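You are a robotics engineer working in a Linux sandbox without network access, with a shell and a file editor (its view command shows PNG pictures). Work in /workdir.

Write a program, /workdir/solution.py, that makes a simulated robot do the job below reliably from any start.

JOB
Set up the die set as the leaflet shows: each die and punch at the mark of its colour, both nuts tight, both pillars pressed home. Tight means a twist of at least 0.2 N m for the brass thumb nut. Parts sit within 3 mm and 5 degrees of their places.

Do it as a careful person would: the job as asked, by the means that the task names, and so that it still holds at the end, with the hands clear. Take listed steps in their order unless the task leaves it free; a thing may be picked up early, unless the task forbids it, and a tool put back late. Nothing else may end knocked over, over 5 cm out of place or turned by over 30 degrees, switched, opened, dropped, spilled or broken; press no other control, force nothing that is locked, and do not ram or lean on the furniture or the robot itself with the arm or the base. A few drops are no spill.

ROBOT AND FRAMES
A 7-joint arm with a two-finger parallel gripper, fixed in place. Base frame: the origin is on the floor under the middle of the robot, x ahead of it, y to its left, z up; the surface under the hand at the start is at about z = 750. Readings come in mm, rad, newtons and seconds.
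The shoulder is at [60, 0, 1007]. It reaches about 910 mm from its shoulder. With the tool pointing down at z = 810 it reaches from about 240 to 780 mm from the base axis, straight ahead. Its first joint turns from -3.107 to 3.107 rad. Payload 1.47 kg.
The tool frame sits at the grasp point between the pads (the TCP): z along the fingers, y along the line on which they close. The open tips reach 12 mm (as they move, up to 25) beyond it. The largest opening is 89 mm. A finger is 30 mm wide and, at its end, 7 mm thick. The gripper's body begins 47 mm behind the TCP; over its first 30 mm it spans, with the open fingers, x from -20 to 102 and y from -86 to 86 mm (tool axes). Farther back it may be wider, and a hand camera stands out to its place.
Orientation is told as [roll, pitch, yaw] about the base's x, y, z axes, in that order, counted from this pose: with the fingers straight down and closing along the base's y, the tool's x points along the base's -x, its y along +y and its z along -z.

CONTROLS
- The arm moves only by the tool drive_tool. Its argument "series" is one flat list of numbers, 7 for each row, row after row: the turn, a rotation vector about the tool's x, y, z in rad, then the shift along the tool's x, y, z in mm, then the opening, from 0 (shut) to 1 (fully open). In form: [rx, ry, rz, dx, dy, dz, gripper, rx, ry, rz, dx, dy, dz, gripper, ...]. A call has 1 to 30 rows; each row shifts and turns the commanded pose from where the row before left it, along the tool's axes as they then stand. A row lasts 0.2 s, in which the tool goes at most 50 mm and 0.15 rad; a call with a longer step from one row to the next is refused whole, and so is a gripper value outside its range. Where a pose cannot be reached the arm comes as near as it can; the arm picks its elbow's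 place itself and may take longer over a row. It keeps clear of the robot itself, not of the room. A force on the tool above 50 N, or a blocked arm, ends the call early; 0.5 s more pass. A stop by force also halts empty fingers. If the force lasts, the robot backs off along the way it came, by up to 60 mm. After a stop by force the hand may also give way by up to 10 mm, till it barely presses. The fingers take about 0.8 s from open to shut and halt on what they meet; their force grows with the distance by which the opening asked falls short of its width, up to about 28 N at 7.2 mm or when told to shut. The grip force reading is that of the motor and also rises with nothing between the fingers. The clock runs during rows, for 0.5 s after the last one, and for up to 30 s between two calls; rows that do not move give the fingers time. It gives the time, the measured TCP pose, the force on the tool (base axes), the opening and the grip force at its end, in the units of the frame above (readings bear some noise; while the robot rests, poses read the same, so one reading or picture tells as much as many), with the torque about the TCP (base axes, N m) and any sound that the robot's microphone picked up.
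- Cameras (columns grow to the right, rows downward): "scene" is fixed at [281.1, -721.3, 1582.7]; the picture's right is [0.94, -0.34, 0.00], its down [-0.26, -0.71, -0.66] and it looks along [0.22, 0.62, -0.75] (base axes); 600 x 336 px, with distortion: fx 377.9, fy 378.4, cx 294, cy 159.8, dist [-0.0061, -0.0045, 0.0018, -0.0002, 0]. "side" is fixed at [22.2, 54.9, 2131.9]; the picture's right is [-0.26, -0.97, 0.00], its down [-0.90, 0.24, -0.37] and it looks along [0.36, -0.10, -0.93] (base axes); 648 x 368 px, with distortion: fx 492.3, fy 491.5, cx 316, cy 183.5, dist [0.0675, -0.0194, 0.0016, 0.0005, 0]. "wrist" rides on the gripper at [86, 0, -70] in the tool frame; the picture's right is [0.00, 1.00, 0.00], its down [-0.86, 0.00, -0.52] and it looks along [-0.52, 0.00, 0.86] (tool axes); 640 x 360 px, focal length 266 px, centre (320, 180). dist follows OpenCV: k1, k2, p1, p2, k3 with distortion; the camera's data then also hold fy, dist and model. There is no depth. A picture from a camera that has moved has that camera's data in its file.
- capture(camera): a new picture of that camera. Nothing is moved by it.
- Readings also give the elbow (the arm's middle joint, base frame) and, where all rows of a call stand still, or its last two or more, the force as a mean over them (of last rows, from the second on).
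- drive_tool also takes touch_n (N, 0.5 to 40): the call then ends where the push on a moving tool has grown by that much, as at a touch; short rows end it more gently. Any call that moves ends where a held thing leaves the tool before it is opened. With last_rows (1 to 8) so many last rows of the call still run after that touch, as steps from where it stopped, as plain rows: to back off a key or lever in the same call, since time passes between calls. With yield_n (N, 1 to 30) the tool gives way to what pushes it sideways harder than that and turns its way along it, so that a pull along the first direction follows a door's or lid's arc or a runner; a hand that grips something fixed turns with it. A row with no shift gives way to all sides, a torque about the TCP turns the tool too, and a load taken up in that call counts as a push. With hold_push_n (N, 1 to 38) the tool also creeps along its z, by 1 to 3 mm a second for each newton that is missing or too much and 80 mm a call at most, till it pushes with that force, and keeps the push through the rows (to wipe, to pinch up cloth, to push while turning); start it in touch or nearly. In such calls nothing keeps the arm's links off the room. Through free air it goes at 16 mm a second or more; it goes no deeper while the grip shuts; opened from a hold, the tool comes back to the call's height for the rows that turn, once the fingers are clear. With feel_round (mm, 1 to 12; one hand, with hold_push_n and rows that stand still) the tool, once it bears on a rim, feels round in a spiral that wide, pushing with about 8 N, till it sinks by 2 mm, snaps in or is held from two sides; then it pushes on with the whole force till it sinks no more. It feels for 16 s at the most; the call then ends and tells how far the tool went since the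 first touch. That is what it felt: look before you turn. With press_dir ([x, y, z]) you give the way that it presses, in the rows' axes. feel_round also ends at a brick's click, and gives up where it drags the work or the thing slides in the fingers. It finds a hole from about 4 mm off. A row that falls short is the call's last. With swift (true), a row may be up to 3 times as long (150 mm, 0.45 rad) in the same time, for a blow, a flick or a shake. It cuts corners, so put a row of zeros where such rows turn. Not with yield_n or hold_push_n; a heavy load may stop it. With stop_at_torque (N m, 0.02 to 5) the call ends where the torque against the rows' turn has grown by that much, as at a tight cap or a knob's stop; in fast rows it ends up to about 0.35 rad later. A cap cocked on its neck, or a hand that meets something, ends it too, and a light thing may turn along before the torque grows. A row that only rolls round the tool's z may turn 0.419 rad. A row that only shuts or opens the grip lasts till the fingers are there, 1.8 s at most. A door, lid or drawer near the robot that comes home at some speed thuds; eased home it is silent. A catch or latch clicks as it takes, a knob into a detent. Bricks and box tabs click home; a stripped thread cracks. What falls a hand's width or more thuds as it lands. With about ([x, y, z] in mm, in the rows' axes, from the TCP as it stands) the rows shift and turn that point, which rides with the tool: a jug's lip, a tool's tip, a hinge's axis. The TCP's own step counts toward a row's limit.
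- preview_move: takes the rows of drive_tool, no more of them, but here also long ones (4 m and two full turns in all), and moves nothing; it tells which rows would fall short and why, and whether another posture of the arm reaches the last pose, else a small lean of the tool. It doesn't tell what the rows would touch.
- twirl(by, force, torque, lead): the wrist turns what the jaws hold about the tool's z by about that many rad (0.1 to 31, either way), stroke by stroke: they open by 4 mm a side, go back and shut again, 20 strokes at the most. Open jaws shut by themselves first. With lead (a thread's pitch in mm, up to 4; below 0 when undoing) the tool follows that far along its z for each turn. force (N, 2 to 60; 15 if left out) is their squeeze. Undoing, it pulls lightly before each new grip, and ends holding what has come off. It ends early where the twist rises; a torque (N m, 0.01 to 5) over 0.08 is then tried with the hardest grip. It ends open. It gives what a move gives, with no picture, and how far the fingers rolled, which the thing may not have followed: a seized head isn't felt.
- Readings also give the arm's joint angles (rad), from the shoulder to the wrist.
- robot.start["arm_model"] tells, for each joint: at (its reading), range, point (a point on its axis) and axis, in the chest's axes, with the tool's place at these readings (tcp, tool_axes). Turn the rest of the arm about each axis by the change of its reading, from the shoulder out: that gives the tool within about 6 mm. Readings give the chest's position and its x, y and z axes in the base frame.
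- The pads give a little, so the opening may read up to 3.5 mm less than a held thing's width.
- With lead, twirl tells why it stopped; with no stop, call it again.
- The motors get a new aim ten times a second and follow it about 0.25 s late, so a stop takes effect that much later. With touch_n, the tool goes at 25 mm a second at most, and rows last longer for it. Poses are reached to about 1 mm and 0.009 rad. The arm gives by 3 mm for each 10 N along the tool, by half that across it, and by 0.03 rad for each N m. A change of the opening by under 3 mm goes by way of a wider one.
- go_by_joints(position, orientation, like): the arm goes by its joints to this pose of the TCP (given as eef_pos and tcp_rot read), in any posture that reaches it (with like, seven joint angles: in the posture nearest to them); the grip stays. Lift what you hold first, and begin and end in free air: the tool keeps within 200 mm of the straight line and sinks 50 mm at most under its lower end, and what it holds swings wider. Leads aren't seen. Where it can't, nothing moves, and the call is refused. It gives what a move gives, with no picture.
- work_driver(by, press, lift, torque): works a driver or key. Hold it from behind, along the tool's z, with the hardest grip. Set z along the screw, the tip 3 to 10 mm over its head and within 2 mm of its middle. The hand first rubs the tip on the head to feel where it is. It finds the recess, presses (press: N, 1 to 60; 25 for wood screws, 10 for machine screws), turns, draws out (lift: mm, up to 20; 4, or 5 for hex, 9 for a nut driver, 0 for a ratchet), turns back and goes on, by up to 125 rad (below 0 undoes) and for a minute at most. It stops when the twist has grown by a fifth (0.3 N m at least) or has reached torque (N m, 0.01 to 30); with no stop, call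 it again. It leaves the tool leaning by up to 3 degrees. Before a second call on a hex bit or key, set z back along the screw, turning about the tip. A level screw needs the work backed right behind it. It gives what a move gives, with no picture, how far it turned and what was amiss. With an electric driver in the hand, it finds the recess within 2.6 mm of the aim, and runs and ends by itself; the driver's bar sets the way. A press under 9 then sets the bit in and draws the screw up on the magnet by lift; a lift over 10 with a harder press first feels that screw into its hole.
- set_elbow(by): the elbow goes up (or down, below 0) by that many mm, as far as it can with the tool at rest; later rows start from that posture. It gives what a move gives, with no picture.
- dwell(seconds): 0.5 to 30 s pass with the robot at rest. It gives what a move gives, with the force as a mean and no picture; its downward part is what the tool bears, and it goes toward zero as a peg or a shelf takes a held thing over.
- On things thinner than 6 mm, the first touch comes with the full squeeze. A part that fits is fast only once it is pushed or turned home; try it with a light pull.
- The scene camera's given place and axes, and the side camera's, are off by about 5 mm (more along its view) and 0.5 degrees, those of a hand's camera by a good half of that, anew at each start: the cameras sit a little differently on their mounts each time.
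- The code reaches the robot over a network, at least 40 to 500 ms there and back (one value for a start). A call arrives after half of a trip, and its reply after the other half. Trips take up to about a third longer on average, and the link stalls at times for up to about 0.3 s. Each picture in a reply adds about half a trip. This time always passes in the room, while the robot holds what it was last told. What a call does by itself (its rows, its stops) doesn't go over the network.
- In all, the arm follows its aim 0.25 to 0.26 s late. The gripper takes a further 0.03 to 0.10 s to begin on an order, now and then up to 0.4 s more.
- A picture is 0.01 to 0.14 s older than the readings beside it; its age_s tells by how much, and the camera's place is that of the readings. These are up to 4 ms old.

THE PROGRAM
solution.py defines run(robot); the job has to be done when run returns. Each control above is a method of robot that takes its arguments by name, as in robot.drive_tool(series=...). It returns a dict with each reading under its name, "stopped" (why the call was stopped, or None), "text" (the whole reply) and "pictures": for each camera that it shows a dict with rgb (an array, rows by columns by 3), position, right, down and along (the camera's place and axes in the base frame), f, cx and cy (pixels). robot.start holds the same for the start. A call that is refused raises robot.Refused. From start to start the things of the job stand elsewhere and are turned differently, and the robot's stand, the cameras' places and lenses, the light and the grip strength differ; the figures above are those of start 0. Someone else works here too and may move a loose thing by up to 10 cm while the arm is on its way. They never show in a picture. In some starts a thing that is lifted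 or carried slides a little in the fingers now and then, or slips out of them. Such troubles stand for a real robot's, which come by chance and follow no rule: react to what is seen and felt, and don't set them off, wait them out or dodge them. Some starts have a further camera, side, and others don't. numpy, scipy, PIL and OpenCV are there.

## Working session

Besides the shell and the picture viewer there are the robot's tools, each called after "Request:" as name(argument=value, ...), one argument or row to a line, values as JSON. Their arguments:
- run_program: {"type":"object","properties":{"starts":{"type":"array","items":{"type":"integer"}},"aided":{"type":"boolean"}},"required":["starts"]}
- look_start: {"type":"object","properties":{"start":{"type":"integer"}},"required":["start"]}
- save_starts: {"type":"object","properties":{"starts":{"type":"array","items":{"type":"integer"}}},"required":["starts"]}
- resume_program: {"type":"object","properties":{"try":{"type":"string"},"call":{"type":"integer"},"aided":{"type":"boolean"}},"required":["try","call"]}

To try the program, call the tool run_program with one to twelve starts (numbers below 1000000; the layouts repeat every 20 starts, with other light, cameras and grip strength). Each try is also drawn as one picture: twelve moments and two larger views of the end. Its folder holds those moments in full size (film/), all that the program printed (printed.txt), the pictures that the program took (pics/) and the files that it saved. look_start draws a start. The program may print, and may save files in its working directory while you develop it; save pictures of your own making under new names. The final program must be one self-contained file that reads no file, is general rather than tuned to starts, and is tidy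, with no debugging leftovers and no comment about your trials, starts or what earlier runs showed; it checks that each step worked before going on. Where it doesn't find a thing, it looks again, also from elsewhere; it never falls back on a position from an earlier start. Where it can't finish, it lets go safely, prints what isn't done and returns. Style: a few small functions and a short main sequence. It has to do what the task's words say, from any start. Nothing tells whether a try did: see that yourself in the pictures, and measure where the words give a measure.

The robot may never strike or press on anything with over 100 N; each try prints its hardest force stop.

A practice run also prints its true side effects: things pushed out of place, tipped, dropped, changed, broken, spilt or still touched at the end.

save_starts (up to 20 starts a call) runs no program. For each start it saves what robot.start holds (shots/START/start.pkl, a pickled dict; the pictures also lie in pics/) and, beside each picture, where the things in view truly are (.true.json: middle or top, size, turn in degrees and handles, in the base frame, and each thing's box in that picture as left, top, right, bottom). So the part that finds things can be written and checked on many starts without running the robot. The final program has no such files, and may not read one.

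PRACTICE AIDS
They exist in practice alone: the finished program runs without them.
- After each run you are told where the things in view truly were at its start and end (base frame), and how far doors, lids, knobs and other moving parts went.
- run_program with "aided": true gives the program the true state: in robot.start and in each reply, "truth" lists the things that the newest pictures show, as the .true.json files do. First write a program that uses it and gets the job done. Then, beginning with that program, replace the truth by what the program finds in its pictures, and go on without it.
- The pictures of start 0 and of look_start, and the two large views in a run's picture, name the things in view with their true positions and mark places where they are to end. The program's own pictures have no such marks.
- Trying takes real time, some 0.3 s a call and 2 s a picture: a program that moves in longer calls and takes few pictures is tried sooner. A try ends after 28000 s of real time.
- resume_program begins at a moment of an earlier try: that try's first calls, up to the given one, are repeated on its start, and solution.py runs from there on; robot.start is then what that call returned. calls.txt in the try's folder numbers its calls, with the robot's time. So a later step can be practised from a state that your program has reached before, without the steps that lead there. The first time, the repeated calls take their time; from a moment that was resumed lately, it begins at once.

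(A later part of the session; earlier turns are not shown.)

```bash
cd /workdir; cat dev/p5*.py dev/p6*.py
```

```text
# ---------------------------------------------------------------- planning

@lru_cache(64)
def hand_points(gap):
    """Points of the fingers, tips first, and of the rest of the hand, in the tool's frame."""
    def steps(a, b):
        return np.linspace(a, b, int(abs(b - a) / 12) + 2)
    fingers = [box(np.linspace(-15, 15, 7), side * (gap / 2 + np.linspace(0, thick, 3)), [tip_reach(gap) - back])
               for back in range(0, 56, 3) for side in (1, -1)
               for thick in [7.5 if back < 18 else 12.5 if back < 39 else 19]]
    knuckles = box(steps(-18, 18), steps(-gap / 2 - 40, gap / 2 + 40), (-33, -55, -75))
    camera = apply(CAMERA, box(steps(-14, 14), steps(-14, 14), (2, -12, -26)))
    rod, plug = np.linspace((40, 0, -115), (80, 0, -80), 6), box((-53, -42), steps(-22, 22), steps(-82, -132))
    barrel = [CIRCLE * ((38, 54, 0) if z > -190 else 60) + (6, 0, z) for z in steps(-85, -300)]
    return np.vstack(fingers), np.vstack([knuckles, camera, rod, plug, *barrel])


class Room:
    """Rates tool poses by the arm's strain and by how near the hand comes to things."""

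    def __init__(self, arm, parts):
        self.arm, self.relief = arm, Relief(parts)
        self.grown = {r: cv2.dilate(self.relief.top, cv2.getStructuringElement(cv2.MORPH_ELLIPSE, (2 * r + 1,) * 2))
                      for r in (1, 2, 4, 7, 14)}

    def headroom(self, points, *radii):
        """For each radius, the least height of the points over whatever stands that near them."""
        cells = self.relief.cells(points)
        return np.array([(points[..., 2] - self.grown[radius][cells]).min(-1) for radius in radii])

    def crowding(self, points, radii, easy, least):
        close, *wider = self.headroom(points, *radii)
        return ramp(-close, -easy, -least) + sum(0.7 * (room < least) for room in wider)

    def rate(self, tools, gap, cost=0.0, limit=np.inf, level=True):
        """Adds what each tool pose costs, up to the limit. Only level jaws can come down round a part."""
        fingers, body = hand_points(gap)
        terms = (lambda T: ramp(np.arccos(np.clip(-T[:, 2, 2], -1, 1)), 0.5, 1.15),
                 lambda T: ramp(abs(T[:, 2, 1]) * level, 0, 0.33),
                 lambda T: self.crowding(apply(T, fingers[:42]), [1], 3, 1.2) + 0.03 * (1 - T[:, 0, 0]),
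                 lambda T: self.arm.strain(np.array([T, shift(0, 0, 100) @ T])).max(0),
                 lambda T: self.crowding(apply(T, fingers), (1, 2, 4, 7), 1.3, 1.2),
                 lambda T: self.crowding(apply(T, body), (7, 14), 12, 3))
        cost = cost + np.zeros(len(tools))
        for term in terms:
            live = cost < limit
            if live.any():
                cost[live] += term(tools[live])
        return cost

    def roomy_spots(self, near):
        """Two level places on the board or the table, well away from everything and not far from a point."""
        spots = box(range(-270, -90, 10), range(-300, 340, 10), [0])
        spots[:, 2] = self.relief.under(spots)
        bumps = cv2.morphologyEx(self.relief.top, cv2.MORPH_GRADIENT, np.ones((3, 3)))
        space = ndimage.distance_transform_edt((bumps == 0) & (self.relief.top <= BOARD))[self.relief.cells(spots)]
        merit = np.minimum(space, 55) - 0.03 * abs(norm(spots - near, axis=1) - 100) + 0.03 * spots[:, 0]
        first = spots[merit.argmax()]
        return [shift(*first), shift(*spots[np.argmax(merit - 20 * (norm(spots - first, axis=1) < 150))])]

    def raised(self, T, height):
        """The way up from pose T to this height, drawing in only as far as the arm needs."""
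        inward, way = -unit((self.arm.kit @ T)[:3, 3] * (1, 1, 0)), []
        for rise in np.unique(np.clip(height - T[2, 3], 0, (50, 100, 400))):
            tops = np.array([shift(*inward * draw + rise * Z) @ T for draw in range(0, 150, 10)])
            way.append(tops[np.isfinite(self.arm.strain(tops)).argmax()])
        return way

    def route(self, A, B, points):
        """The way up from A, and down to B, that takes these points of the hand well over everything."""
        for height in range(80, 400, 15):
            up, down = self.raised(A, height), self.raised(B, height)[::-1]
            across = inv(self.arm.kit) @ glide(self.arm.kit @ up[-1], self.arm.kit @ down[0], 10)
            swept = apply(np.array([up[-1], *across]), points)
            if self.headroom(swept, 14).min() > 16 and swept[..., 2].min() > 80:
                break
        return up, down


def side_grasps(shape):
    """Grips across one of the shape's drums, or across its slab."""
    tall = shape.height > 60
    for radius, low, high, _ in [(shape.slab[0], 0, 12, None)] if shape.slab else shape.drums:
        middles = range(low + 15, high - 15, 10) if high - low > 50 else [(low + high) / 2]
        axis, reach = np.outer(np.arange(low + 0.25, high, 0.5), Z), tip_reach(2 * radius)
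        wider = shape.points[abs(shape.points[:, 0]) > radius + 1]
        for middle, pitch, x, depth in product(middles, np.radians(range(-180, 180, 5)),
                                               range(-12, 13, 6 if tall else 3), (-2, 0, 2, 4, 6, 8, 11)):
            G = shift(0, 0, middle) @ hand_down(np.pi / 2) @ turn(Y * pitch) @ shift(-x, 0, depth - reach)
            held, in_the_way = (np.sum((abs(p[:, 0]) < 15 + margin) & (p[:, 2] < reach + margin)) / 2
                                for p, margin in ((apply(inv(G), axis), -1.3), (apply(inv(G), wider), 2.5)))
            if held >= 3.5 and not in_the_way and not (tall and apply(inv(G), shape.points)[:, 2].min() < -33):
                loose = (7 / held) ** 2 + tall * (15 / held + abs(middle - shape.height / 2) / 30)
                awkward = abs(pitch) + abs(x) / 20 + depth / 50 + 2 * (radius < shape.radius)
                yield loose + awkward, G, 2 * radius


def end_grasps(shape):
    """Grips on the end faces of a short part, or on those of its head, over the shank."""
    thinnest = shape.drums[0][0]
    low, depths = (0, (0, 3, 6)) if thinnest > 5 else (shape.neck, [-shape.drums[-2][0]])
    width = shape.height - low
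    for x, depth in product(range(-10, 11, 5), depths):
        G = shift(0, 0, low + width / 2) @ turn(X * np.pi / 2) @ shift(-x, 0, depth - tip_reach(width))
        yield 5 + abs(x) / 20 - depth / 5, G, width


@lru_cache(None)
def grasps(shape):
    """The ways to grip a shape, as (cost, the tool's pose in the shape's frame, width), best first."""
    return sorted([*side_grasps(shape), *(() if shape.long else end_grasps(shape))], key=lambda grasp: grasp[0])


@dataclass
class Plan:
    """Where the tool takes a part and where it leaves it, how it holds it, and how deep the part goes in."""
    cost: float = np.inf
    take: np.ndarray = None
    leave: np.ndarray = None
    grasp: np.ndarray = None
    width: float = 0
    depth: float = 0
    final: bool = False


def improve(best, room, part, goals, handicap):
    """The cheapest plan that leaves the part at one of these goals, if it beats the best so far."""
    shape = part.shape
    spins = np.array([turn(Z * a) for a in np.radians(range(0, 360, 180 if shape.slab else 10))])
    pose = part.pose if shape.slab else part.pose @ turn(Z * np.arctan2(part.pose[2, 1], part.pose[2, 0]))
    poses = [pose] + [pose @ shift(0, 0, shape.height) @ turn(Y * np.pi)] * shape.reversible
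    asides = [0] if shape.long else [0, 2, -2] + [4, -4] * int(abs(pose[2, 2]) < 0.5)
    starts, start_costs = map(np.array, zip(*[(T @ spin @ shift(aside, 0, 0), 0.5 * abs(aside))
                                              for T, spin, aside in product(poses, spins, asides)]))
    ends, end_costs, depths = map(np.array, zip(*[
        (shift(0, 0, drop) @ T, 0.3 * drop + depth * bool(shape.long and handicap), depth - drop)
        for goal in goals for T in goal @ spins
        for depth in -room.headroom(apply(T, shape.points), 2) for drop in np.arange(0, np.clip(depth - 6, 4, 10), 3)]))
    for cost, G, width in grasps(shape):
        cost += part.failed_widths.count(width) ** 2 / 2
        if handicap + cost < best.cost:
            take = room.rate(starts @ G, width + 7, handicap + cost + start_costs, best.cost)
            if take.min() < best.cost:
                total = room.rate(ends @ G, width + 5, take.min() + end_costs, best.cost)
                end = total.argmin()
                if total[end] < best.cost:
                    tools = starts[take.argmin()] @ G, ends[end] @ G
                    best = Plan(total[end] - 0.2, *tools, G, width, depths[end], final=not handicap)
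    return best


def make_plan(room, part, aside=False):
    """A plan that seats the part or else brings it to a roomy place, upright or on its side."""
    shape, spots = part.shape, room.roomy_spots(part.head)
    racked = [shift(x, y, BOARD) for x, y in RACK_HOLES if room.headroom(np.array([[x, y, 40]]), 14) > 0]
    standing = racked if part.kind == "punch" else spots
    lying = [spot @ shift(0, 0, -shape.lowest(T)) @ T for spot in spots for T in shape.tipped if not shape.slab]
    seats = [] if aside else [shift(0, 0, THREAD * (part.kind == "nut")) @ part.goal]
    plan = Plan()
    for goals, handicap in ((seats, 0), (standing, 3 + 2 * part.stops), (lying, 7 + 4 * part.stops)):
        goals = [T for T in goals if not handicap or apart(shape, T, part.pose) > 10]
        plan = improve(plan, room, part, goals, handicap) if goals else plan
    return plan if plan.width else None


def plan_roll(room, part):
    """Where the shut fingers come down on a lying part, and the stroke that rolls it out of a tight spot."""
    def clutter(way):
        return room.grown[7][room.relief.cells(part.head + np.outer(range(8, 30), way))].sum()
    across = unit(np.cross(Z, part.pose[:3, 2]))
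    way = min((across, -across), key=clutter)
    leans = [0 * X, *(0.15 * CIRCLE[::2]), *(0.3 * CIRCLE[::2])]
    tools, costs, strokes = map(np.array, zip(*[
        (shift(*part.head + ahead * way) @ turn(lean) @ hand_down(np.arctan2(way[1], way[0]) + yaw)
         @ shift(0, 0, -tip_reach(0) - part.shape.radius), 0.4 * ahead + 3 * norm(lean), 2 * (12 - ahead) * way)
        for ahead, lean, yaw in product((0, 3, 6), leans, (0, np.pi))]))
    costs = room.rate(tools, 0, costs)
    if np.isinf(costs.min()) or abs(part.pose[2, 2]) > 0.5:
        raise Trouble("there is no room to grip it")
    return tools[costs.argmin()], strokes[costs.argmin()]


# ---------------------------------------------------------------- looking round

class Bench:
    """The arm, the parts and what is known of where they are."""

    def __init__(self, robot):
        self.arm, self.parts, self.leaflet = Arm(robot), [], Part("leaflet", "paper", None, done=True)

    def others(self, *without):
        return [p for p in self.parts if p not in without and p.pose is not None]

    def travel(self, goal, opening, part=None, held=None, tolerance=0):
        """Takes the tool up, across and down to the goal; with a part in the fingers, more gently."""
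        arm, room = self.arm, Room(self.arm, self.others(part))
        load = [apply(held, part.shape.points[::3]) + slide * Z for slide in (0, part.shape.height / 4)] if part else []
        points = np.vstack([*hand_points(round(max(arm.gap, opening))), *load])
        for again in (False, True):
            up, down = room.route(arm.wanted, goal, points)
            arm.move(*up, down[0], step=25 if part else 40)
            arm.raise_elbow()
            if again or not arm.flipped():
                break
            log("FLIPPED", arm.joints)  # dev
            arm.home()
        arm.opening = opening
        if not arm.move(*down, goal, step=20, touch=12 if part else None):
            raise Trouble("it met something on the way down")
        arm.true_up(tolerance)

    def snap(self):
        return View(self.arm, self.arm.robot.capture(camera="wrist")["pictures"]["wrist"])

    def look(self, point, distance, outward=0.0, leftward=0.0, roll=0.0):
        """A view of the point from above, slanting as asked, or from as near there as the arm can get."""
        room = Room(self.arm, self.others())
        x, y, _ = apply(self.arm.kit, np.array(point))[0] - SHOULDER
        ahead = np.arctan2(y, x)
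        upright = hand_down(np.pi + ahead + roll) @ turn(0.36 * Y) @ CAMERA
        upright[:3, 3] = 0
        choices = box(range(0, 200, 20), np.arange(-0.8, 1.3, 0.1), [0])
        slants = unit(Z + np.outer(outward - choices[:, 1], heading(ahead)) + leftward * heading(ahead + np.pi / 2))
        tools = np.array([shift(*point + (distance + back) * slant) @ swing(Z, slant) @ upright @ inv(CAMERA)
                          for back, slant in zip(choices[:, 0], slants)])
        cost = abs(choices) @ (0.02, 5, 0) + room.rate(shift(0, 0, -25) @ tools, 10, level=False)
        if np.isinf(cost.min()):
            raise Trouble("the place is out of sight")
        self.travel(tools[cost.argmin()], 10, tolerance=3)
        return self.snap()

    def overview(self, offset=0):
        rows = ((70, 0, range(-360, 500, 160)), (-100, 0.1, range(440, -400, -200)), (-250, 0.3, range(-300, 500, 170)))
        return [self.look(np.array([x - offset / 2, y + offset, 0]), 300, slant) for x, slant, ys in rows for y in ys]

    def close_views(self, point, colour, distance=200):
        views = []
        for slant in ((0.1, 0.5), (-0.5, 0), (0.1, -0.5), (0.5, 0), (-0.4, -0.5), (-0.4, 0.5)):
            if sum(view.sees(point, colour) for view in views) < 3:
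                views.append(self.look(point, distance, *slant))
        return views

    def find_kit(self):
        """Finds the base by its marks and measures it; gives the marks' colours and views of the whole table."""
        arm = self.arm
        arm.home()
        for x, y, slant in ((0, 0, 0), (0, 150, 0.2), (0, -150, 0.2), (-120, 0, 0.3), (80, 0, -0.2)):
            view = self.look(np.array([x, y, 0]), 370, slant)
            kit, colours = find_marks(view)
            if colours:
                break
        else:
            raise Trouble("the die base is not to be seen")
        arm.kit = arm.kit @ kit
        self.parts = [Part("pillar", "dark", None, shift(*seat)) for seat in PILLAR_SEATS[:2]]
        ways = ((0.3, 0, 0), (-0.1, -0.3, -1.9), (-0.3, 0, 0), (-0.1, 0.3, 1.9))
        views = [view] + [self.look(np.array([-38, 0, BASE_TOP]), 200, *way) for way in ways] + self.overview()
        score = calibrate(arm, base_shape(colours), views)
        log("kit", arm.kit[:3, 3], rotvec(arm.kit) * 1000, colours, round(score, 2))  # dev
        if score < DOUBTFUL:
            raise Trouble("the die base could not be measured")
        return colours, views

    def survey(self):
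        """Finds the kit, the leaflet and the parts; gives the leaflet's steps."""
        colours, views = self.find_kit()
        steps = leaflet(colours)
        self.leaflet.pose = find_leaflet(views)
        self.parts = [self.leaflet] + [part for step in steps for part in step]
        self.locate(views)
        return steps

    def locate_round(self, parts, views):
        """Shares out the lumps of one colour among these parts, after a closer look at those in doubt."""
        def fits(spot, views):
            return {kind: best_fit(SHAPES[kind], colour, resting_poses(SHAPES[kind], spot), views)
                    for kind in {part.kind for part in parts}}

        def top(found):
            return max(score for score, _ in found.values())

        def ranked(spots):
            """Best first, without the poor ones and those that repeat a better one."""
            kept = []
            for found in sorted(spots, key=top, reverse=True):
                kind = max(found, key=lambda kind: found[kind][0])
                score, head = found[kind][0], apply(found[kind][1], SHAPES[kind].head * Z)[0]
                if score > 0.3 and all(norm(head - other) > 17 for other in known + [spot[1] for spot in kept]):
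                    kept.append((score > PLAIN and sum(s > score - 0.12 for s, _ in found.values()) == 1, head, found))
            return kept
        colour, known = parts[0].colour, [p.head for p in self.others(*parts)]
        lumps = find_lumps(views, colour, Relief(self.others(*parts)))[:len(parts) + (12 if colour == "dark" else 3)]
        spots = ranked([fits(lump, views) for lump in lumps])[:len(parts) + 2]
        log("  lumps", colour, [(h.round().tolist(), {k: round(float(s), 2) for k, (s, _) in f.items()}) for _, h, f in spots])  # dev
        checked = [found for plain, _, found in spots if plain]
        for plain, head, _ in spots:
            if not plain and sum(top(found) > 0.58 for *_, found in ranked(checked)) < len(parts):
                checked.append(fits(head, self.close_views(head, colour)))
                log("   close", head.round(), {k: round(float(s), 2) for k, (s, _) in checked[-1].items()})  # dev
        spots = [found for *_, found in ranked(checked)]
        scores = np.array([[found[part.kind][0] for found in spots] for part in parts])
        for i, j in zip(*linear_sum_assignment(scores, maximize=True)):
            if scores[i, j] > max(DOUBTFUL, scores[:, j].max() - 0.1):
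                parts[i].pose = spots[j][parts[i].kind][1]

    def locate(self, views):
        """Looks in these views for every part whose place is unknown."""
        lost = [part for part in self.parts if part.pose is None]
        for part in lost:
            if part.shape.long:
                score, T = fit_long(part.shape, [], views, Relief(self.others()))
                part.pose = T if score > POOR else None
        for colour in (*HUES, "dark"):
            parts = [part for part in lost if part.colour == colour and not part.shape.long]
            if parts:
                self.locate_round(parts, views)

    def measure(self, part, tries=2):
        """Takes the part's pose from views aimed right at it; False if it is not to be seen there."""
        aim, views = part.head, self.close_views(part.head, part.colour)
        if part.shape.long:
            guesses = [part.pose @ swing(Z, part.pose[2, :3]), part.pose]
            score, T = fit_long(part.shape, guesses, views, Relief(self.others(part)))
        else:
            score, T = fit_round(part.shape, part.colour, aim, views)
            log("  round", part, round(score, 2))  # dev
        part.pose = T
        if tries > 1 and score > POOR and norm(part.head - aim) > 15:
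            return self.measure(part, tries - 1)
        if score < (FAIR if part.kind == "pillar" else DOUBTFUL):
            part.pose = None
        return part.pose is not None

    def inspect(self, part):
        """Measures the part; if it is not where it was, searches round there, then everywhere."""
        last = np.zeros(3) if part.pose is None else part.head * (1, 1, 0)
        for search in (lambda: self.close_views(last, "dark", 300), self.overview, lambda: self.overview(60), None):
            if part.pose is not None and self.measure(part):
                log_pose(self, part, "inspect")  # dev
                return
            if search:
                self.locate(search())
        raise Trouble("it is not to be found")

    def take_stock(self):
        """Finds again the loose parts that are no longer where they were, and doubts such placed ones."""
        self.arm.home()
        views = self.overview(30)
        for part in self.others(self.leaflet):
            covered = Relief(self.others(part)).under(part.head) > part.head[2]
            if not (part.done and covered) and not still_there(part, views):
                log("GONE", part)  # dev
                part.pose, part.done = part.pose if part.done else None, False
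        self.locate(views)
```

```bash
cd /workdir; cat dev/p7*.py; cat tmp/tr.sh tmp/lg.sh tmp/al.py tmp/pv.py; ls dev tmp | head -120
```

```text
# ---------------------------------------------------------------- handling

TORQUES = (0.3, 0.3, 0.3, 0.27, 0.25, 0.25, 0.23)  # N m; less is asked once a weak grip has done its utmost
PRESS_FIT = 8.5  # how far a pillar stands proud before it is pressed


def pick(bench, part, plan):
    """Grips the part; gives its pose in the tool's frame."""
    arm = bench.arm
    bench.travel(drawn_back(plan.take, part.shape.clearance + 10), plan.width + 7)
    arm.move(plan.take, step=4.5, touch=5)
    log_arm(arm, "at take", plan.take)  # dev
    if norm((arm.pose - plan.take)[:3, 3]) > 3.5:
        raise Trouble("the fingers met something")
    arm.grip(0)
    if not arm.holds(plan.width):
        arm.grip(max(plan.width, arm.gap) + 7)
        raise Trouble("the grip missed")
    return inv(plan.grasp @ shift(*(inv(plan.take) @ arm.pose)[:3, 3] * (1, 0, 1)))


def carry(bench, part, held, tool, depth, proud):
    """Takes the part to a place this deep and lowers it till it bears; if it stands too proud, feels its way in."""
    arm = bench.arm
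    arm.move(shift(0, 0, 30) @ arm.wanted, step=8)
    bench.travel(shift(0, 0, depth + 0.6 * part.shape.clearance) @ tool, 0, part, held)
    log_held(bench, part, held)  # dev
    arm.move(shift(0, 0, -6) @ tool, step=3, touch=5)
    log_arm(arm, "down", tool)  # dev
    for force, feel, tolerance in ((6, None, 1), (10, 4, 2), (13, 4, 2.5)):
        if arm.above(tool) > proud + tolerance:
            arm.press(force, feel=feel)
            log_arm(arm, "felt" if feel else "pushed", tool)  # dev
    arm.relax()


def transfer(bench, part, plan):
    """Carries out a plan. A part that can't be seated is put back where it was."""
    arm = bench.arm
    log_plan(part, plan)  # dev
    part.failed_widths += (plan.width,)  # till it has worked
    held = pick(bench, part, plan)
    leave, proud = plan.leave @ inv(held @ plan.grasp), PRESS_FIT if part.kind == "pillar" and plan.final else 0
    try:
        carry(bench, part, held, leave, plan.depth, proud)
        if (proud or arm.above(leave) > max(2.5, plan.depth - 8)) and not arm.caught():
            raise Trouble("it would not go in")
        part.stops, part.failed_widths = part.stops + (not plan.final), ()
    except Trouble:
        if arm.holds(plan.width):
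            carry(bench, part, held, plan.take, 20, 8)
        raise
    finally:
        part.pose = arm.pose @ held
    arm.grip(plan.width + 5)
    arm.rise(part.shape.clearance, step=5)


def let_go(arm):
    """Sets down whatever the fingers hold and takes them away."""
    if arm.gap > arm.opening + 5:
        arm.move(shift(0, 0, 20 - arm.wanted[2, 3]) @ arm.wanted, step=3, touch=4)
        arm.grip(arm.gap + 6)
    arm.rise(40, step=6)


def come_down_on(bench, part, height, gap):
    """Brings the fingers, pointing down, over the part's place; gives the pose with their tips at that height."""
    yaws = np.radians(range(0, 360, 10))
    tools = np.array([part.goal @ shift(0, 0, height + tip_reach(gap)) @ hand_down(yaw) for yaw in yaws])
    tool = tools[np.argmin(np.minimum(bench.arm.strain(tools), 9) - 0.1 * tools[:, 0, 0])]
    bench.travel(drawn_back(tool, 30), gap)
    return tool


def twirl_down(arm, tool, height):
    """Twirls till the nut takes the torque, with the fingers clear of the guide plate's rings."""
    for torque in TORQUES:
        stopped = arm.call("twirl", by=25, lead=1.25, torque=torque)["stopped"] or ""
        log_arm(arm, f"twirl {torque}", tool)  # dev
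        arm.opening, clear = arm.gap, arm.above(tool) > -2
        arm.unwind()
        if clear and "torque asked for" in stopped:
            return True
        height = max(2.5, height - 3) if clear else height + 1
        arm.raise_elbow()
        arm.move(drawn_back(tool, height), step=4)
    return False


def tighten(bench, nut):
    """Runs the nut down its stud, and looks whether it is seated. One that proves to be hub up is taken off."""
    arm, height = bench.arm, max(2.5, nut.pose[2, 3] - nut.goal[2, 3])
    tool = come_down_on(bench, nut, 7, 32)
    arm.move(drawn_back(tool, height), step=4, touch=5)
    arm.grip(0)
    if arm.holds(nut.shape.width):
        tight, nut.pose = twirl_down(arm, tool, height), nut.goal
        arm.rise(25, step=5)
        bench.inspect(nut)
        return tight and apart(nut.shape, nut.pose, nut.goal) < 2.5
    arm.grip(32)
    nut.pose = nut.goal @ shift(0, 0, nut.shape.height) @ turn(X * np.pi)
    relocate(bench, nut)
    return False


def press_home(bench, pillar):
    """Presses on the pillar's top with shut fingers; it is home if it snapped in or stands that low."""
    arm, tool = bench.arm, come_down_on(bench, pillar, PILLAR_LENGTH, 0)
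    arm.move(drawn_back(tool, -4), step=3, touch=4)
    heard = arm.press(14, 19, 24)
    proud = arm.above(tool)
    log_arm(arm, "pressed " + str("snap" in heard), tool)  # dev
    arm.rise(25, step=5)
    return abs(proud) < (2.5 if "snap" in heard else 1)


FASTENINGS = {"nut": (tighten, 11), "pillar": (press_home, 4)}  # how a part is made fast, and from how near its place


def roll(bench, part):
    """Rolls a lying part a little way under the shut fingers."""
    arm = bench.arm
    tool, stroke = plan_roll(Room(arm, bench.others(part)), part)
    bench.travel(drawn_back(tool, 30), 0)
    arm.move(drawn_back(tool, -3), step=2.5, touch=3)
    log_arm(arm, f"roll {stroke}", tool)  # dev
    arm.press(4, stroke=stroke)
    log_arm(arm, "rolled", tool)  # dev
    arm.rise(20, step=5)
    part.pose = shift(*stroke / 2) @ part.pose


def relocate(bench, part):
    """Moves the part on; where it can't be gripped, moves a neighbour that is in the way, or rolls it clear."""
    def plan_for(mover, *without):
        return make_plan(Room(bench.arm, bench.others(mover, *without)), mover, aside=mover.kind != part.kind)

    def distance(other):
        return norm((apply(other.pose, other.shape.points) - part.head)[:, :2], axis=1).min()
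    near = sorted((p for p in bench.others(part) if not p.done and distance(p) < 120), key=distance)
    if plan := plan_for(part):
        return transfer(bench, part, plan)
    for count, other in enumerate(near, 1):
        if plan_for(part, *near[:count]):
            bench.inspect(other)
            if plan := plan_for(other):
                return transfer(bench, other, plan)
    roll(bench, part)


def advance(bench, part):
    """Looks at the part, and does the next thing that it needs."""
    bench.inspect(part)
    distance = apart(part.shape, part.pose, part.goal)
    fasten, near = FASTENINGS.get(part.kind, (None, 0))
    if distance < near:
        part.done = fasten(bench, part)
        if not part.done:
            raise Trouble("it is not fast")
    elif distance < 2.5:
        part.done = True
    else:
        relocate(bench, part)


def attempt(bench, part):
    """Advances the part; after a mishap frees the hand, and now and then takes stock."""
    try:
        advance(bench, part)
    except Trouble as trouble:
        print(f"{part}: {trouble}")
        log("TROUBLE", part, trouble)  # dev
        log_arm(bench.arm, "trouble", np.eye(4))  # dev
        part.troubles += 1
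        with suppress(Trouble):
            let_go(bench.arm)
            if part.troubles % 3 == 2:
                bench.take_stock()


def assemble(bench, steps):
    """Works at the first unfinished step, its tipped parts first, till all are done or the tries run out."""
    steps = [sorted(step, key=lambda p: p.pose is None or p.pose[2, 2] > 0.9) for step in steps]
    for _ in range(120):
        waiting = next(filter(None, ([part for part in step if not part.done] for step in steps)), None)
        if not waiting or min(part.troubles for part in waiting) >= 9:
            return
        attempt(bench, min(waiting, key=lambda part: part.troubles // 3))


def run(robot):
    bench = Bench(robot)
    try:
        assemble(bench, bench.survey())
        bench.look(np.array([-60, 0, 0]), 380)
    except Trouble as trouble:
        print(f"Stopped: {trouble}.")
    undone = [str(part) for part in bench.parts if not part.done] if bench.leaflet in bench.parts else ["everything"]
    print("Not done: " + ", ".join(undone) if undone else "The die set is put together.")
#!/bin/bash
# tr.sh run pattern before after
grep -B${3:-4} -A${4:-1} -E "TROUBLE.*$2" runs/$1/log.txt | sed -e 's/ cpu[0-9]* wall[0-9]*//; s/stopped in row \([0-9]*\): the force on the tool changed.*/touch@\1/; s/stopped in row 10: it sank.*; /sank /; s/  */ /g' | cut -c1-170
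#!/bin/bash
# lg.sh run t0 t1
awk -v a=$2 -v b=$3 '/^\[/{t=substr($1,2)+0} t>=a&&t<=b' runs/$1/log.txt | sed -e 's/ cpu[0-9]* wall[0-9]*//; s/stopped in row \([0-9]*\): the force on the tool changed.*/touch@\1/; s/stopped in row 10: it sank.*; /sank /; s/the tool went since the first touch//; s/  */ /g' | grep -v '^ trouble' | cut -c1-150
import re,sys,numpy as np
np.set_printoptions(precision=1,suppress=True)
def load(r):
    L=[]
    for l in open(f'/workdir/runs/{r}/all.txt'):
        m=re.match(r'(\S+) at \[(.*?)\] aim \[(.*?)\] F \[(.*?)\] T \[(.*?)\] gap (\S+) q \[(.*?)\](.*)',l)
        if m: L.append([float(m[1])]+[np.array(m[i].replace(',',' ').split(),float) for i in (2,3,4,5,6,7)]+[m[8].strip()])
    return L
def short(s):
    s=re.sub(r'stopped in row (\d+): the force on the tool changed.*got',r'touch@\1',s); return s[:110]
if __name__=='__main__':
    L=load(sys.argv[1]); t0,t1=map(float,sys.argv[2:4])
    for a,b in zip(L,L[1:]):
        if t0<=a[0]<=t1: print(a[0],a[1].round().astype(int),'e',a[1]-b[2],'F',a[3].round().astype(int),a[5][0],a[6],short(a[7]))
# pv.py RUN t1 t2 ... : the n last captures up to each time (t:n)
import sys
from PIL import Image
r=sys.argv[1]; C=[l.split() for l in open(f'runs/{r}/calls.txt')]; import os; N=sorted(int(f.split('_')[0]) for f in os.listdir(f'runs/{r}/pics') if f.endswith('wrist.png'))[1:]; C=list(zip([float(c[1]) for c in C if c[3]=='capture'],N))
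crop=(245,55,395,205)
ims=[]
for a in sys.argv[2:]:
    if a=='full': crop=(0,0,640,360); continue
    t,n=(a+':3').split(':')[:2]
    for _,k in [c for c in C if c[0]<=float(t)+1][-int(n):]:
        im=Image.open(f'runs/{r}/pics/{k:03d}_wrist.png').crop(crop); ims.append(im if crop[0]==0 else im.resize((450,450),Image.LANCZOS))
w,h=ims[0].size; c=3 if w<600 else 2
W=Image.new('RGB',(w*c,h*((len(ims)+c-1)//c)))
for k,im in enumerate(ims): W.paste(im,(k%c*w,k//c*h))
W.save('tmp/v.png')
dev:
build.sh
collect.py
data.py
geo.py
lib0.py
mock.py
mont.py
off.py
p1_arm.py
p2_kit.py
p3_see.py
p4_find.py
p5_plan.py
p6_cell.py
p7_job.py
rv.py
sim.py
x_cmd.py
x_collect.py
x_drop.py
x_log.py
x_phys.py
x_pil.py
x_punch.py
x_relieve.py
x_tw.py

tmp:
a.png
a.txt
al.py
b.png
b.txt
c.py
cal.py
dev_bak18
dev_bak23
dev_bak24
dev_bak25
dev_bak26
dev_bak28
dr.py
e24.py
e25.py
e26.py
e27.py
e28.py
e29.py
e30.py
e31.py
e40.py
e41.py
e42.py
e43.py
e44.py
e45.py
e46.py
ev.sh
he0.npy
j.py
j2.py
kin.py
lay0.pkl
lay1.pkl
lay11.pkl
lay12.pkl
lay14.pkl
lay15.pkl
lay16.pkl
lay17.pkl
lay18.pkl
lay19.pkl
lay2.pkl
lay3.pkl
lay4.pkl
lay5.pkl
lay6.pkl
lay7.pkl
lay8.pkl
lay9.pkl
leaf0.pkl
leaf1.pkl
leaf11.pkl
leaf12.pkl
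leaf14.pkl
leaf15.pkl
leaf16.pkl
leaf17.pkl
leaf18.pkl
leaf19.pkl
leaf2.pkl
leaf3.pkl
leaf4.pkl
leaf5.pkl
leaf6.pkl
leaf7.pkl
leaf8.pkl
leaf9.pkl
leaflets.pkl
lg.sh
log.txt
mock.txt
o.py
o1.txt
o2.py
o2.txt
o3.py
ortho.py
pd.py
plans.py
pv.py
sp.py
sub.py
sum.py
sum.txt
t1.py
t10.py
t11.py
t12.py
```

```bash
cd /workdir; tmp/tr.sh 028_start119 striker 8 4 | head -70; cat runs/028_start119/printed.txt; ls runs/028_start119 runs/028_start119/film
```

```text
 at take 1571.2 [-0.4 -0.1 -0.3] F [-0.5 -0.5 0. ] gap 30.8 
 down 1586.8 [ 0.3 -1.4 0. ] F [-1.3 -0.1 0.3] gap 23.7 touch@22
 round blue punch 0.78
[1607s p144] blue punch inspect [ 0.1 -54.8 50.4] tilt 0
 bar 0.9
[1620s p147] striker plate inspect [-212.4 -3.2 6.4] tilt 16
 plan 5.4 w 44 pitch 25.0 lean 29.0 25.0 to [ -0. 0. 104.] 1.0
 at take 1638.4 [-0. -0.2 -0.2] F [-0.4 0.1 0. ] gap 50.8 
TROUBLE striker plate it met something on the way down
 trouble 1648.8 [ 0.9 2.9 178.3] F [-0.7 1.8 -4.1] gap 25.4 touch@3
 bar 0.65
 bar 0.71
[1691s p153] striker plate inspect [ -1.6 -1.4 118.9] tilt 6
 plan 0.9 w 44 pitch 0.0 lean 6.0 0.0 to [ 0. 0. 104.] 1.0
 at take 1709.2 [-0.1 0. 0. ] F [ 1.1 0. -0.9] gap 51.4 
TROUBLE striker plate stopped in row 5: the held thing left the tool; the commanded pose is now the measured one
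 trouble 1714.5 [ 1.3 -4.5 212.4] F [ 0.8 -0.2 0.3] gap 0.0 
GONE striker plate
 bar 0.46
 bar 0.43
 bar 0.39
 bar 0.45
 bar 0.43
 bar 0.45
 bar 0.51
 bar 0.52
 bar 0.48
[2054s p219] striker plate inspect [ -44. -375.9 0.2] tilt 0
TROUBLE striker plate there is no room to grip it
 trouble 2053.7 [ 59.7 -206.7 141. ] F [ 0.1 -0.1 0.1] gap 9.7 
 bar 0.46
[2077s p222] striker plate inspect [ -54.9 -377.7 -0.8] tilt 0
TROUBLE striker plate there is no room to grip it
 trouble 2077.3 [-111.1 -390. 125.7] F [ 0.1 -0. -0.2] gap 9.7 
 bar 0.44
 bar 0.42
 bar 0.44
 bar 0.46
 bar 0.45
 bar 0.42
 bar 0.47
 bar 0.46
[2348s p272] striker plate inspect [ -54.3 -377.8 0.2] tilt 0
TROUBLE striker plate there is no room to grip it
 trouble 2348.4 [-122.1 -391.7 125.6] F [-0.1 -0. 0.1] gap 9.7 
GONE guide plate
GONE red punch
GONE yellow punch
striker plate: it met something on the way down
striker plate: stopped in row 5: the held thing left the tool; the commanded pose is now the measured one
striker plate: there is no room to grip it
striker plate: there is no room to grip it
striker plate: there is no room to grip it
guide plate: there is no room to grip it
guide plate: there is no room to grip it
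guide plate: there is no room to grip it
guide plate: there is no room to grip it
guide plate: there is no room to grip it
guide plate: there is no room to grip it
guide plate: it is not to be found
guide plate: it is not to be found
guide plate: stopped in row 4: the held thing left the tool; the commanded pose is now the measured one
Not done: guide plate, sleeve, sleeve, sleeve, sleeve, red punch, yellow punch, green punch, blue punch, striker plate
runs/028_start119:
all.txt
calls.txt
film
film.png
hand.pkl
log.txt
pics
printed.txt
solution.py

runs/028_start119/film:
00_0s.png
01_52s.png
02_165s.png
03_263s.png
04_402s.png
05_731s.png
06_1188s.png
07_1461s.png
08_1815s.png
09_2247s.png
10_3081s.png
11_3511s.png
```

```bash
cd /workdir; python3 tmp/al.py 028_start119 1636 1725; python3 tmp/pv.py 028_start119 full 1620:2 1691:4
```

```text
1638.4 [-221   -2   36] e [ 0.  -0.2 -0.3] F [0 0 0] 50.8 [ 0.1  0.1 -0.2  2.6  1.1  0.5  0.4] 
1640.1 [-221   -2   36] e [-0.1 -0.2 -0.3] F [0 0 0] 43.8 [ 0.1  0.1 -0.2  2.6  1.1  0.5  0.4] 
1642.2 [-222   -2   65] e [-1.5 -0.5 -0.6] F [-3 -2  0] 25.4 [ 0.1 -0.1 -0.3  2.6  1.   0.6  0.5] 
1646.5 [  1   1 199] e [ 0.7 -0.5 -1.2] F [ 0  0 -5] 25.4 [-0.   0.5 -0.2  1.4  0.5  1.3  1.2] 
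1648.8 [  1   3 178] e [0.9 1.4 0.1] F [-1  2 -4] 25.4 [-0.   0.5 -0.2  1.5  0.5  1.3  1.2] touch@3
1649.9 [  0   3 178] e [0.3 1.2 0.5] F [-1  2 -3] 25.4 [-0.   0.5 -0.2  1.5  0.5  1.3  1.2] touch@3
1651.1 [  0   1 178] e [ 0.5 -0.2  0.6] F [0 0 0] 31.5 [-0.   0.5 -0.2  1.5  0.5  1.3  1.2] 
1653.3 [ -1   1 218] e [-0.6 -0.2  0.5] F [0 0 0] 31.5 [-0.   0.5 -0.2  1.4  0.5  1.4  1.2] 
1659.0 [-46  48 274] e [-0.1 -0.8  1.1] F [-1  1 -1] 31.5 [ 0.3  0.1 -0.1  1.8 -0.6  1.1  0.4] 
1660.5 [-46  48 274] e [ 0.2 -0.8  1. ] F [0 0 0] 9.1 [ 0.3  0.1 -0.1  1.8 -0.6  1.1  0.4] 
1663.2 [-75   0 267] e [ 0.1 -0.7  0.6] F [-1  0  0] 9.1 [ 0.2 -0.2 -0.2  2.3 -0.1  0.5  0.1] 
1664.3 [-74   0 267] e [ 0.3 -0.5  0.9] F [0 0 0] 9.1 [ 0.2 -0.2 -0.2  2.3 -0.1  0.5  0.1] 
1667.0 [-45 -47 274] e [0.2 0.1 0.7] F [0 1 0] 9.1 [ 0.2  0.2 -0.5  1.8  0.6  1.1 -0.5] 
1667.8 [-45 -46 274] e [0.  0.3 0.7] F [0 0 0] 9.1 [ 0.2  0.2 -0.5  1.8  0.6  1.1 -0.5] 
1669.0 [-45 -46 274] e [0.1 0.3 0.7] F [0 0 0] 9.1 [ 0.2  0.2 -0.5  1.8  0.6  1.1 -0.5] 
1680.8 [-48  48 244] e [ 0.9 -0.5  0.2] F [ 0 -1  0] 9.1 [ 0.6  0.2 -0.3  1.9 -0.5  1.   0.4] 
1682.0 [-48  48 244] e [ 0.8 -0.7  0.2] F [0 0 0] 9.1 [ 0.6  0.2 -0.3  1.9 -0.5  1.   0.4] 
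1684.3 [-68  -1 244] e [ 0.5 -1.   0.1] F [0 1 0] 9.1 [ 0.4 -0.1 -0.4  2.2 -0.1  0.5  0.1] 
1685.2 [-68   0 244] e [ 0.5 -0.7  0.1] F [0 0 0] 9.1 [ 0.4 -0.1 -0.4  2.2 -0.1  0.5  0.1] 
1686.4 [-68   0 244] e [ 0.5 -0.7  0.1] F [0 0 0] 9.1 [ 0.4 -0.1 -0.4  2.2 -0.1  0.5  0.1] 
1688.8 [-48 -47 244] e [ 0.6 -0.3  0.6] F [0 0 0] 9.1 [ 0.3  0.2 -0.6  1.9  0.7  1.1 -0.5] 
1689.7 [-48 -47 244] e [ 0.4 -0.1  0.5] F [0 1 0] 9.1 [ 0.3  0.2 -0.6  1.9  0.7  1.1 -0.5] 
1690.9 [-48 -47 244] e [ 0.4 -0.1  0.5] F [0 0 0] 9.1 [ 0.3  0.2 -0.6  1.9  0.7  1.1 -0.5] 
1703.1 [ -4   1 216] e [-0.4  0.6  0.9] F [1 0 0] 9.1 [ 0.4  0.5 -0.5  1.5  0.1  1.2 -1.6] 
1704.0 [ -4   1 216] e [-0.5  0.6  0.8] F [0 0 0] 9.1 [ 0.4  0.5 -0.5  1.5  0.1  1.2 -1.6] 
1705.8 [ -4   1 181] e [-0.3  0.4  0.7] F [0 0 0] 51.4 [ 0.4  0.5 -0.5  1.6  0.1  1.1 -1.6] 
1706.6 [ -4   1 180] e [-0.6  0.3 -0.1] F [1 1 0] 51.4 [ 0.4  0.5 -0.5  1.6  0.1  1.1 -1.6] 
1709.2 [ -2   1 140] e [0. 0. 0.] F [ 1  0 -1] 51.4 [ 0.4  0.5 -0.5  1.6  0.1  1.  -1.6] 
1710.4 [ -2   1 140] e [0.  0.1 0. ] F [0 0 0] 43.9 [ 0.4  0.5 -0.5  1.6  0.1  1.  -1.6] 
1712.0 [ -6  10 156] e [ -3.5   9.1 -14.8] F [  2   9 -21] 43.9 [ 0.4  0.5 -0.5  1.6  0.1  1.1 -1.6] 
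1713.6 [  1  -4 212] e [0. 0. 0.] F [ 0  0 -2] 0.0 [ 0.4  0.5 -0.5  1.5  0.1  1.2 -1.4] stopped in row 5: the held thing left the tool; the commanded pose is now the measured one
1714.5 [  1  -4 212] e [-0.1 -0.5  0. ] F [1 0 0] 0.0 [ 0.4  0.5 -0.5  1.5  0.1  1.2 -1.4] 
1716.7 [ -1  -3 252] e [ 0.3  0.1 -0.2] F [ 0 -1  0] 0.0 [ 0.4  0.4 -0.5  1.4  0.1  1.3 -1.4] 
1717.7 [ -1  -4 260] e [-0.1  0.  -0.3] F [0 0 0] 0.0 [ 0.4  0.4 -0.5  1.4  0.1  1.3 -1.4] 
1720.0 [-182   -6  299] e [-0.3 -0.5  0.1] F [0 0 1] 0.0 [ 0.  -0.2 -0.   2.  -0.   1.3  0. ] 
1723.3 [   5 -306  204] e [ 0.5 -0.5 -0.1] F [0 0 0] 0.0 [-0.3  0.5 -0.2  1.6  0.1  0.7 -0.1] 
1724.7 [   5 -305  204] e [ 0.6 -0.3 -0.1] F [0 0 0] 9.7 [-0.3  0.5 -0.2  1.6  0.1  0.7 -0.1] 
```

View /workdir/tmp/v.png

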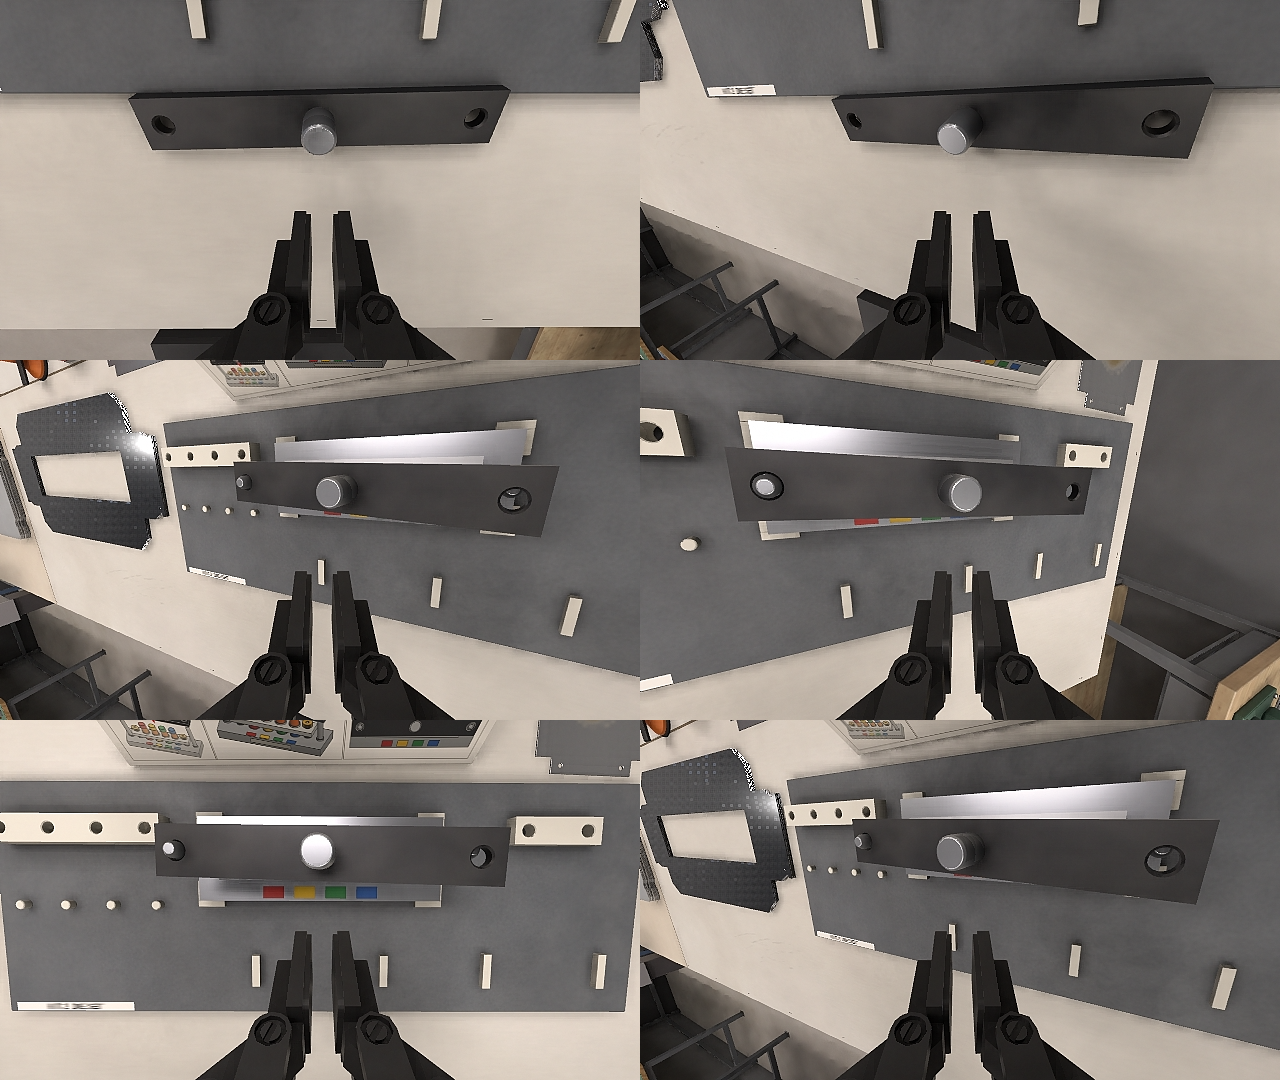

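View /workdir/runs/028_start119/film.png

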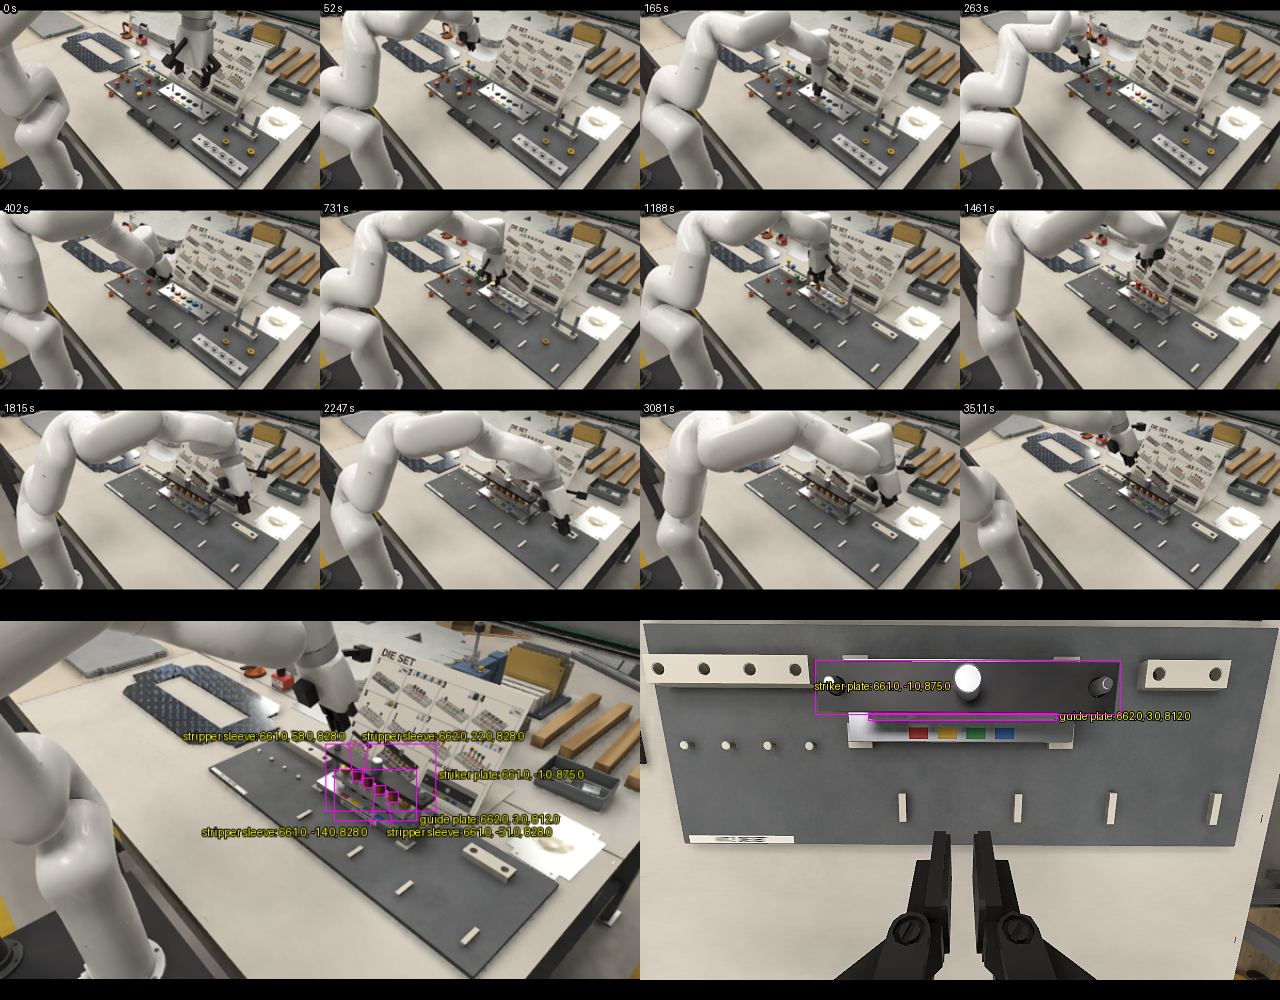

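```bash
cd /workdir; tmp/tr.sh 028_start114 "(red punch the grip|pillar)" 7 6 | head -70; echo ------; tmp/tr.sh 028_start118 spacer 3 2 | head -70
```

```text
 plan 0.3 w 14 pitch 5.0 lean 5.0 5.0 to [ 0. 122. 20.] 1.0
 at take 1125.4 [-0.2 -1.2 1.1] F [ 0.1 -0.1 0.5] gap 21.1 
 down 1141.8 [0.2 1. 7.7] F [ 0.1 0.7 -4.8] gap 14.0 touch@19
 caught [-3.9 4.9 -0.5]
 bar 0.77
[1168s p91] pillar inspect [ 0. 122. 20.] tilt 1
 pressed False 1184.4 [6.2 0.9 4.4] F [-0.2 0.1 0.7] gap 0.3 
TROUBLE pillar it is not fast
 trouble 1186.5 [ 6.1 121.1 185.4] F [ 0.3 -0.1 -0.6] gap 0.3 
 bar 0.77
[1200s p94] pillar inspect [ 0. 122. 20.] tilt 2
 pressed False 1217.1 [5.7 1.4 3.8] F [ 0.4 -0.1 0.2] gap 0.0 
TROUBLE pillar it is not fast
 trouble 1218.9 [ 5.8 122.7 184.3] F [-0.3 -0.6 0. ] gap 0.0 
 bar 0.77
[1303s p113] pillar inspect [ 0. 122. 20.] tilt 1
 pressed True 1319.7 [4.4 1. 0.8] F [-0.2 -0.6 0.9] gap 0.0 
 bar 0.93
[1335s p116] pillar inspect [ 35. -315. 12.] tilt 0
--
 down 1732.5 [-0.1 -0.6 0.2] F [-0.1 0.5 0.4] gap 21.8 touch@10
 round sleeve 0.74
[1750s p155] sleeve inspect [ -0.3 -18.5 65.9] tilt 0
 round red punch 0.89
[1764s p158] red punch inspect [ 79.4 219.6 16.6] tilt 79
 plan 15.1 w 12 pitch 85.0 lean 12.0 6.0 to [-120. 285.7 16.6] 0.2
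 at take 1777.7 [-0.1 -0.5 1.6] F [ 0.2 0. -0.2] gap 19.5 touch@10
TROUBLE red punch the grip missed
 trouble 1780.5 [ 78.5 232.1 49.5] F [ 0. -0.1 -0. ] gap 18.6 
 round red punch 0.09
 lumps red [([155.0, 225.0, 13.0], {'punch': 0.74})]
 round red punch 0.57
[1826s p167] red punch inspect [116.2 203.2 4.6] tilt 79
TROUBLE red punch there is no room to grip it
------
 felt 496.8 [6.8 9.9 0.8] F [ 0.2 -0.7 0.4] gap 18.3 
 round spacer 0.72
[516s p57] spacer inspect [ 12.5 -77.2 44.1] tilt 60
TROUBLE spacer there is no room to grip it
 trouble 516.3 [ -45.8 -117.8 148.8] F [ 0.2 0.3 -0.1] gap 9.5 
 round spacer 0.72
[534s p60] spacer inspect [ 12.4 -77. 43.9] tilt 59
TROUBLE spacer there is no room to grip it
 trouble 533.5 [ -46.5 -117.3 146.9] F [0.1 0.1 0.2] gap 9.5 
 round spacer 0.71
[613s p79] spacer inspect [ 12.5 -77.4 44.1] tilt 59
TROUBLE spacer there is no room to grip it
 trouble 612.8 [ -47.3 -117.5 146.5] F [ 0.1 0. -0. ] gap 9.5 
 round spacer 0.86
--
[670s p85] spacer inspect [ 0.5 87.8 35.4] tilt 0
 round spacer 0.74
[682s p88] spacer inspect [ 12.6 -77.1 44.1] tilt 60
TROUBLE spacer there is no room to grip it
 trouble 681.7 [ -47.5 -117.5 148.2] F [-0. -0.1 -0. ] gap 9.3 
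 round spacer 0.72
[699s p91] spacer inspect [ 12.5 -77.1 43.6] tilt 59
TROUBLE spacer there is no room to grip it
 trouble 698.9 [ -46.4 -117.9 147.2] F [ 0. -0.2 0.1] gap 9.3 
 round spacer 0.73
```

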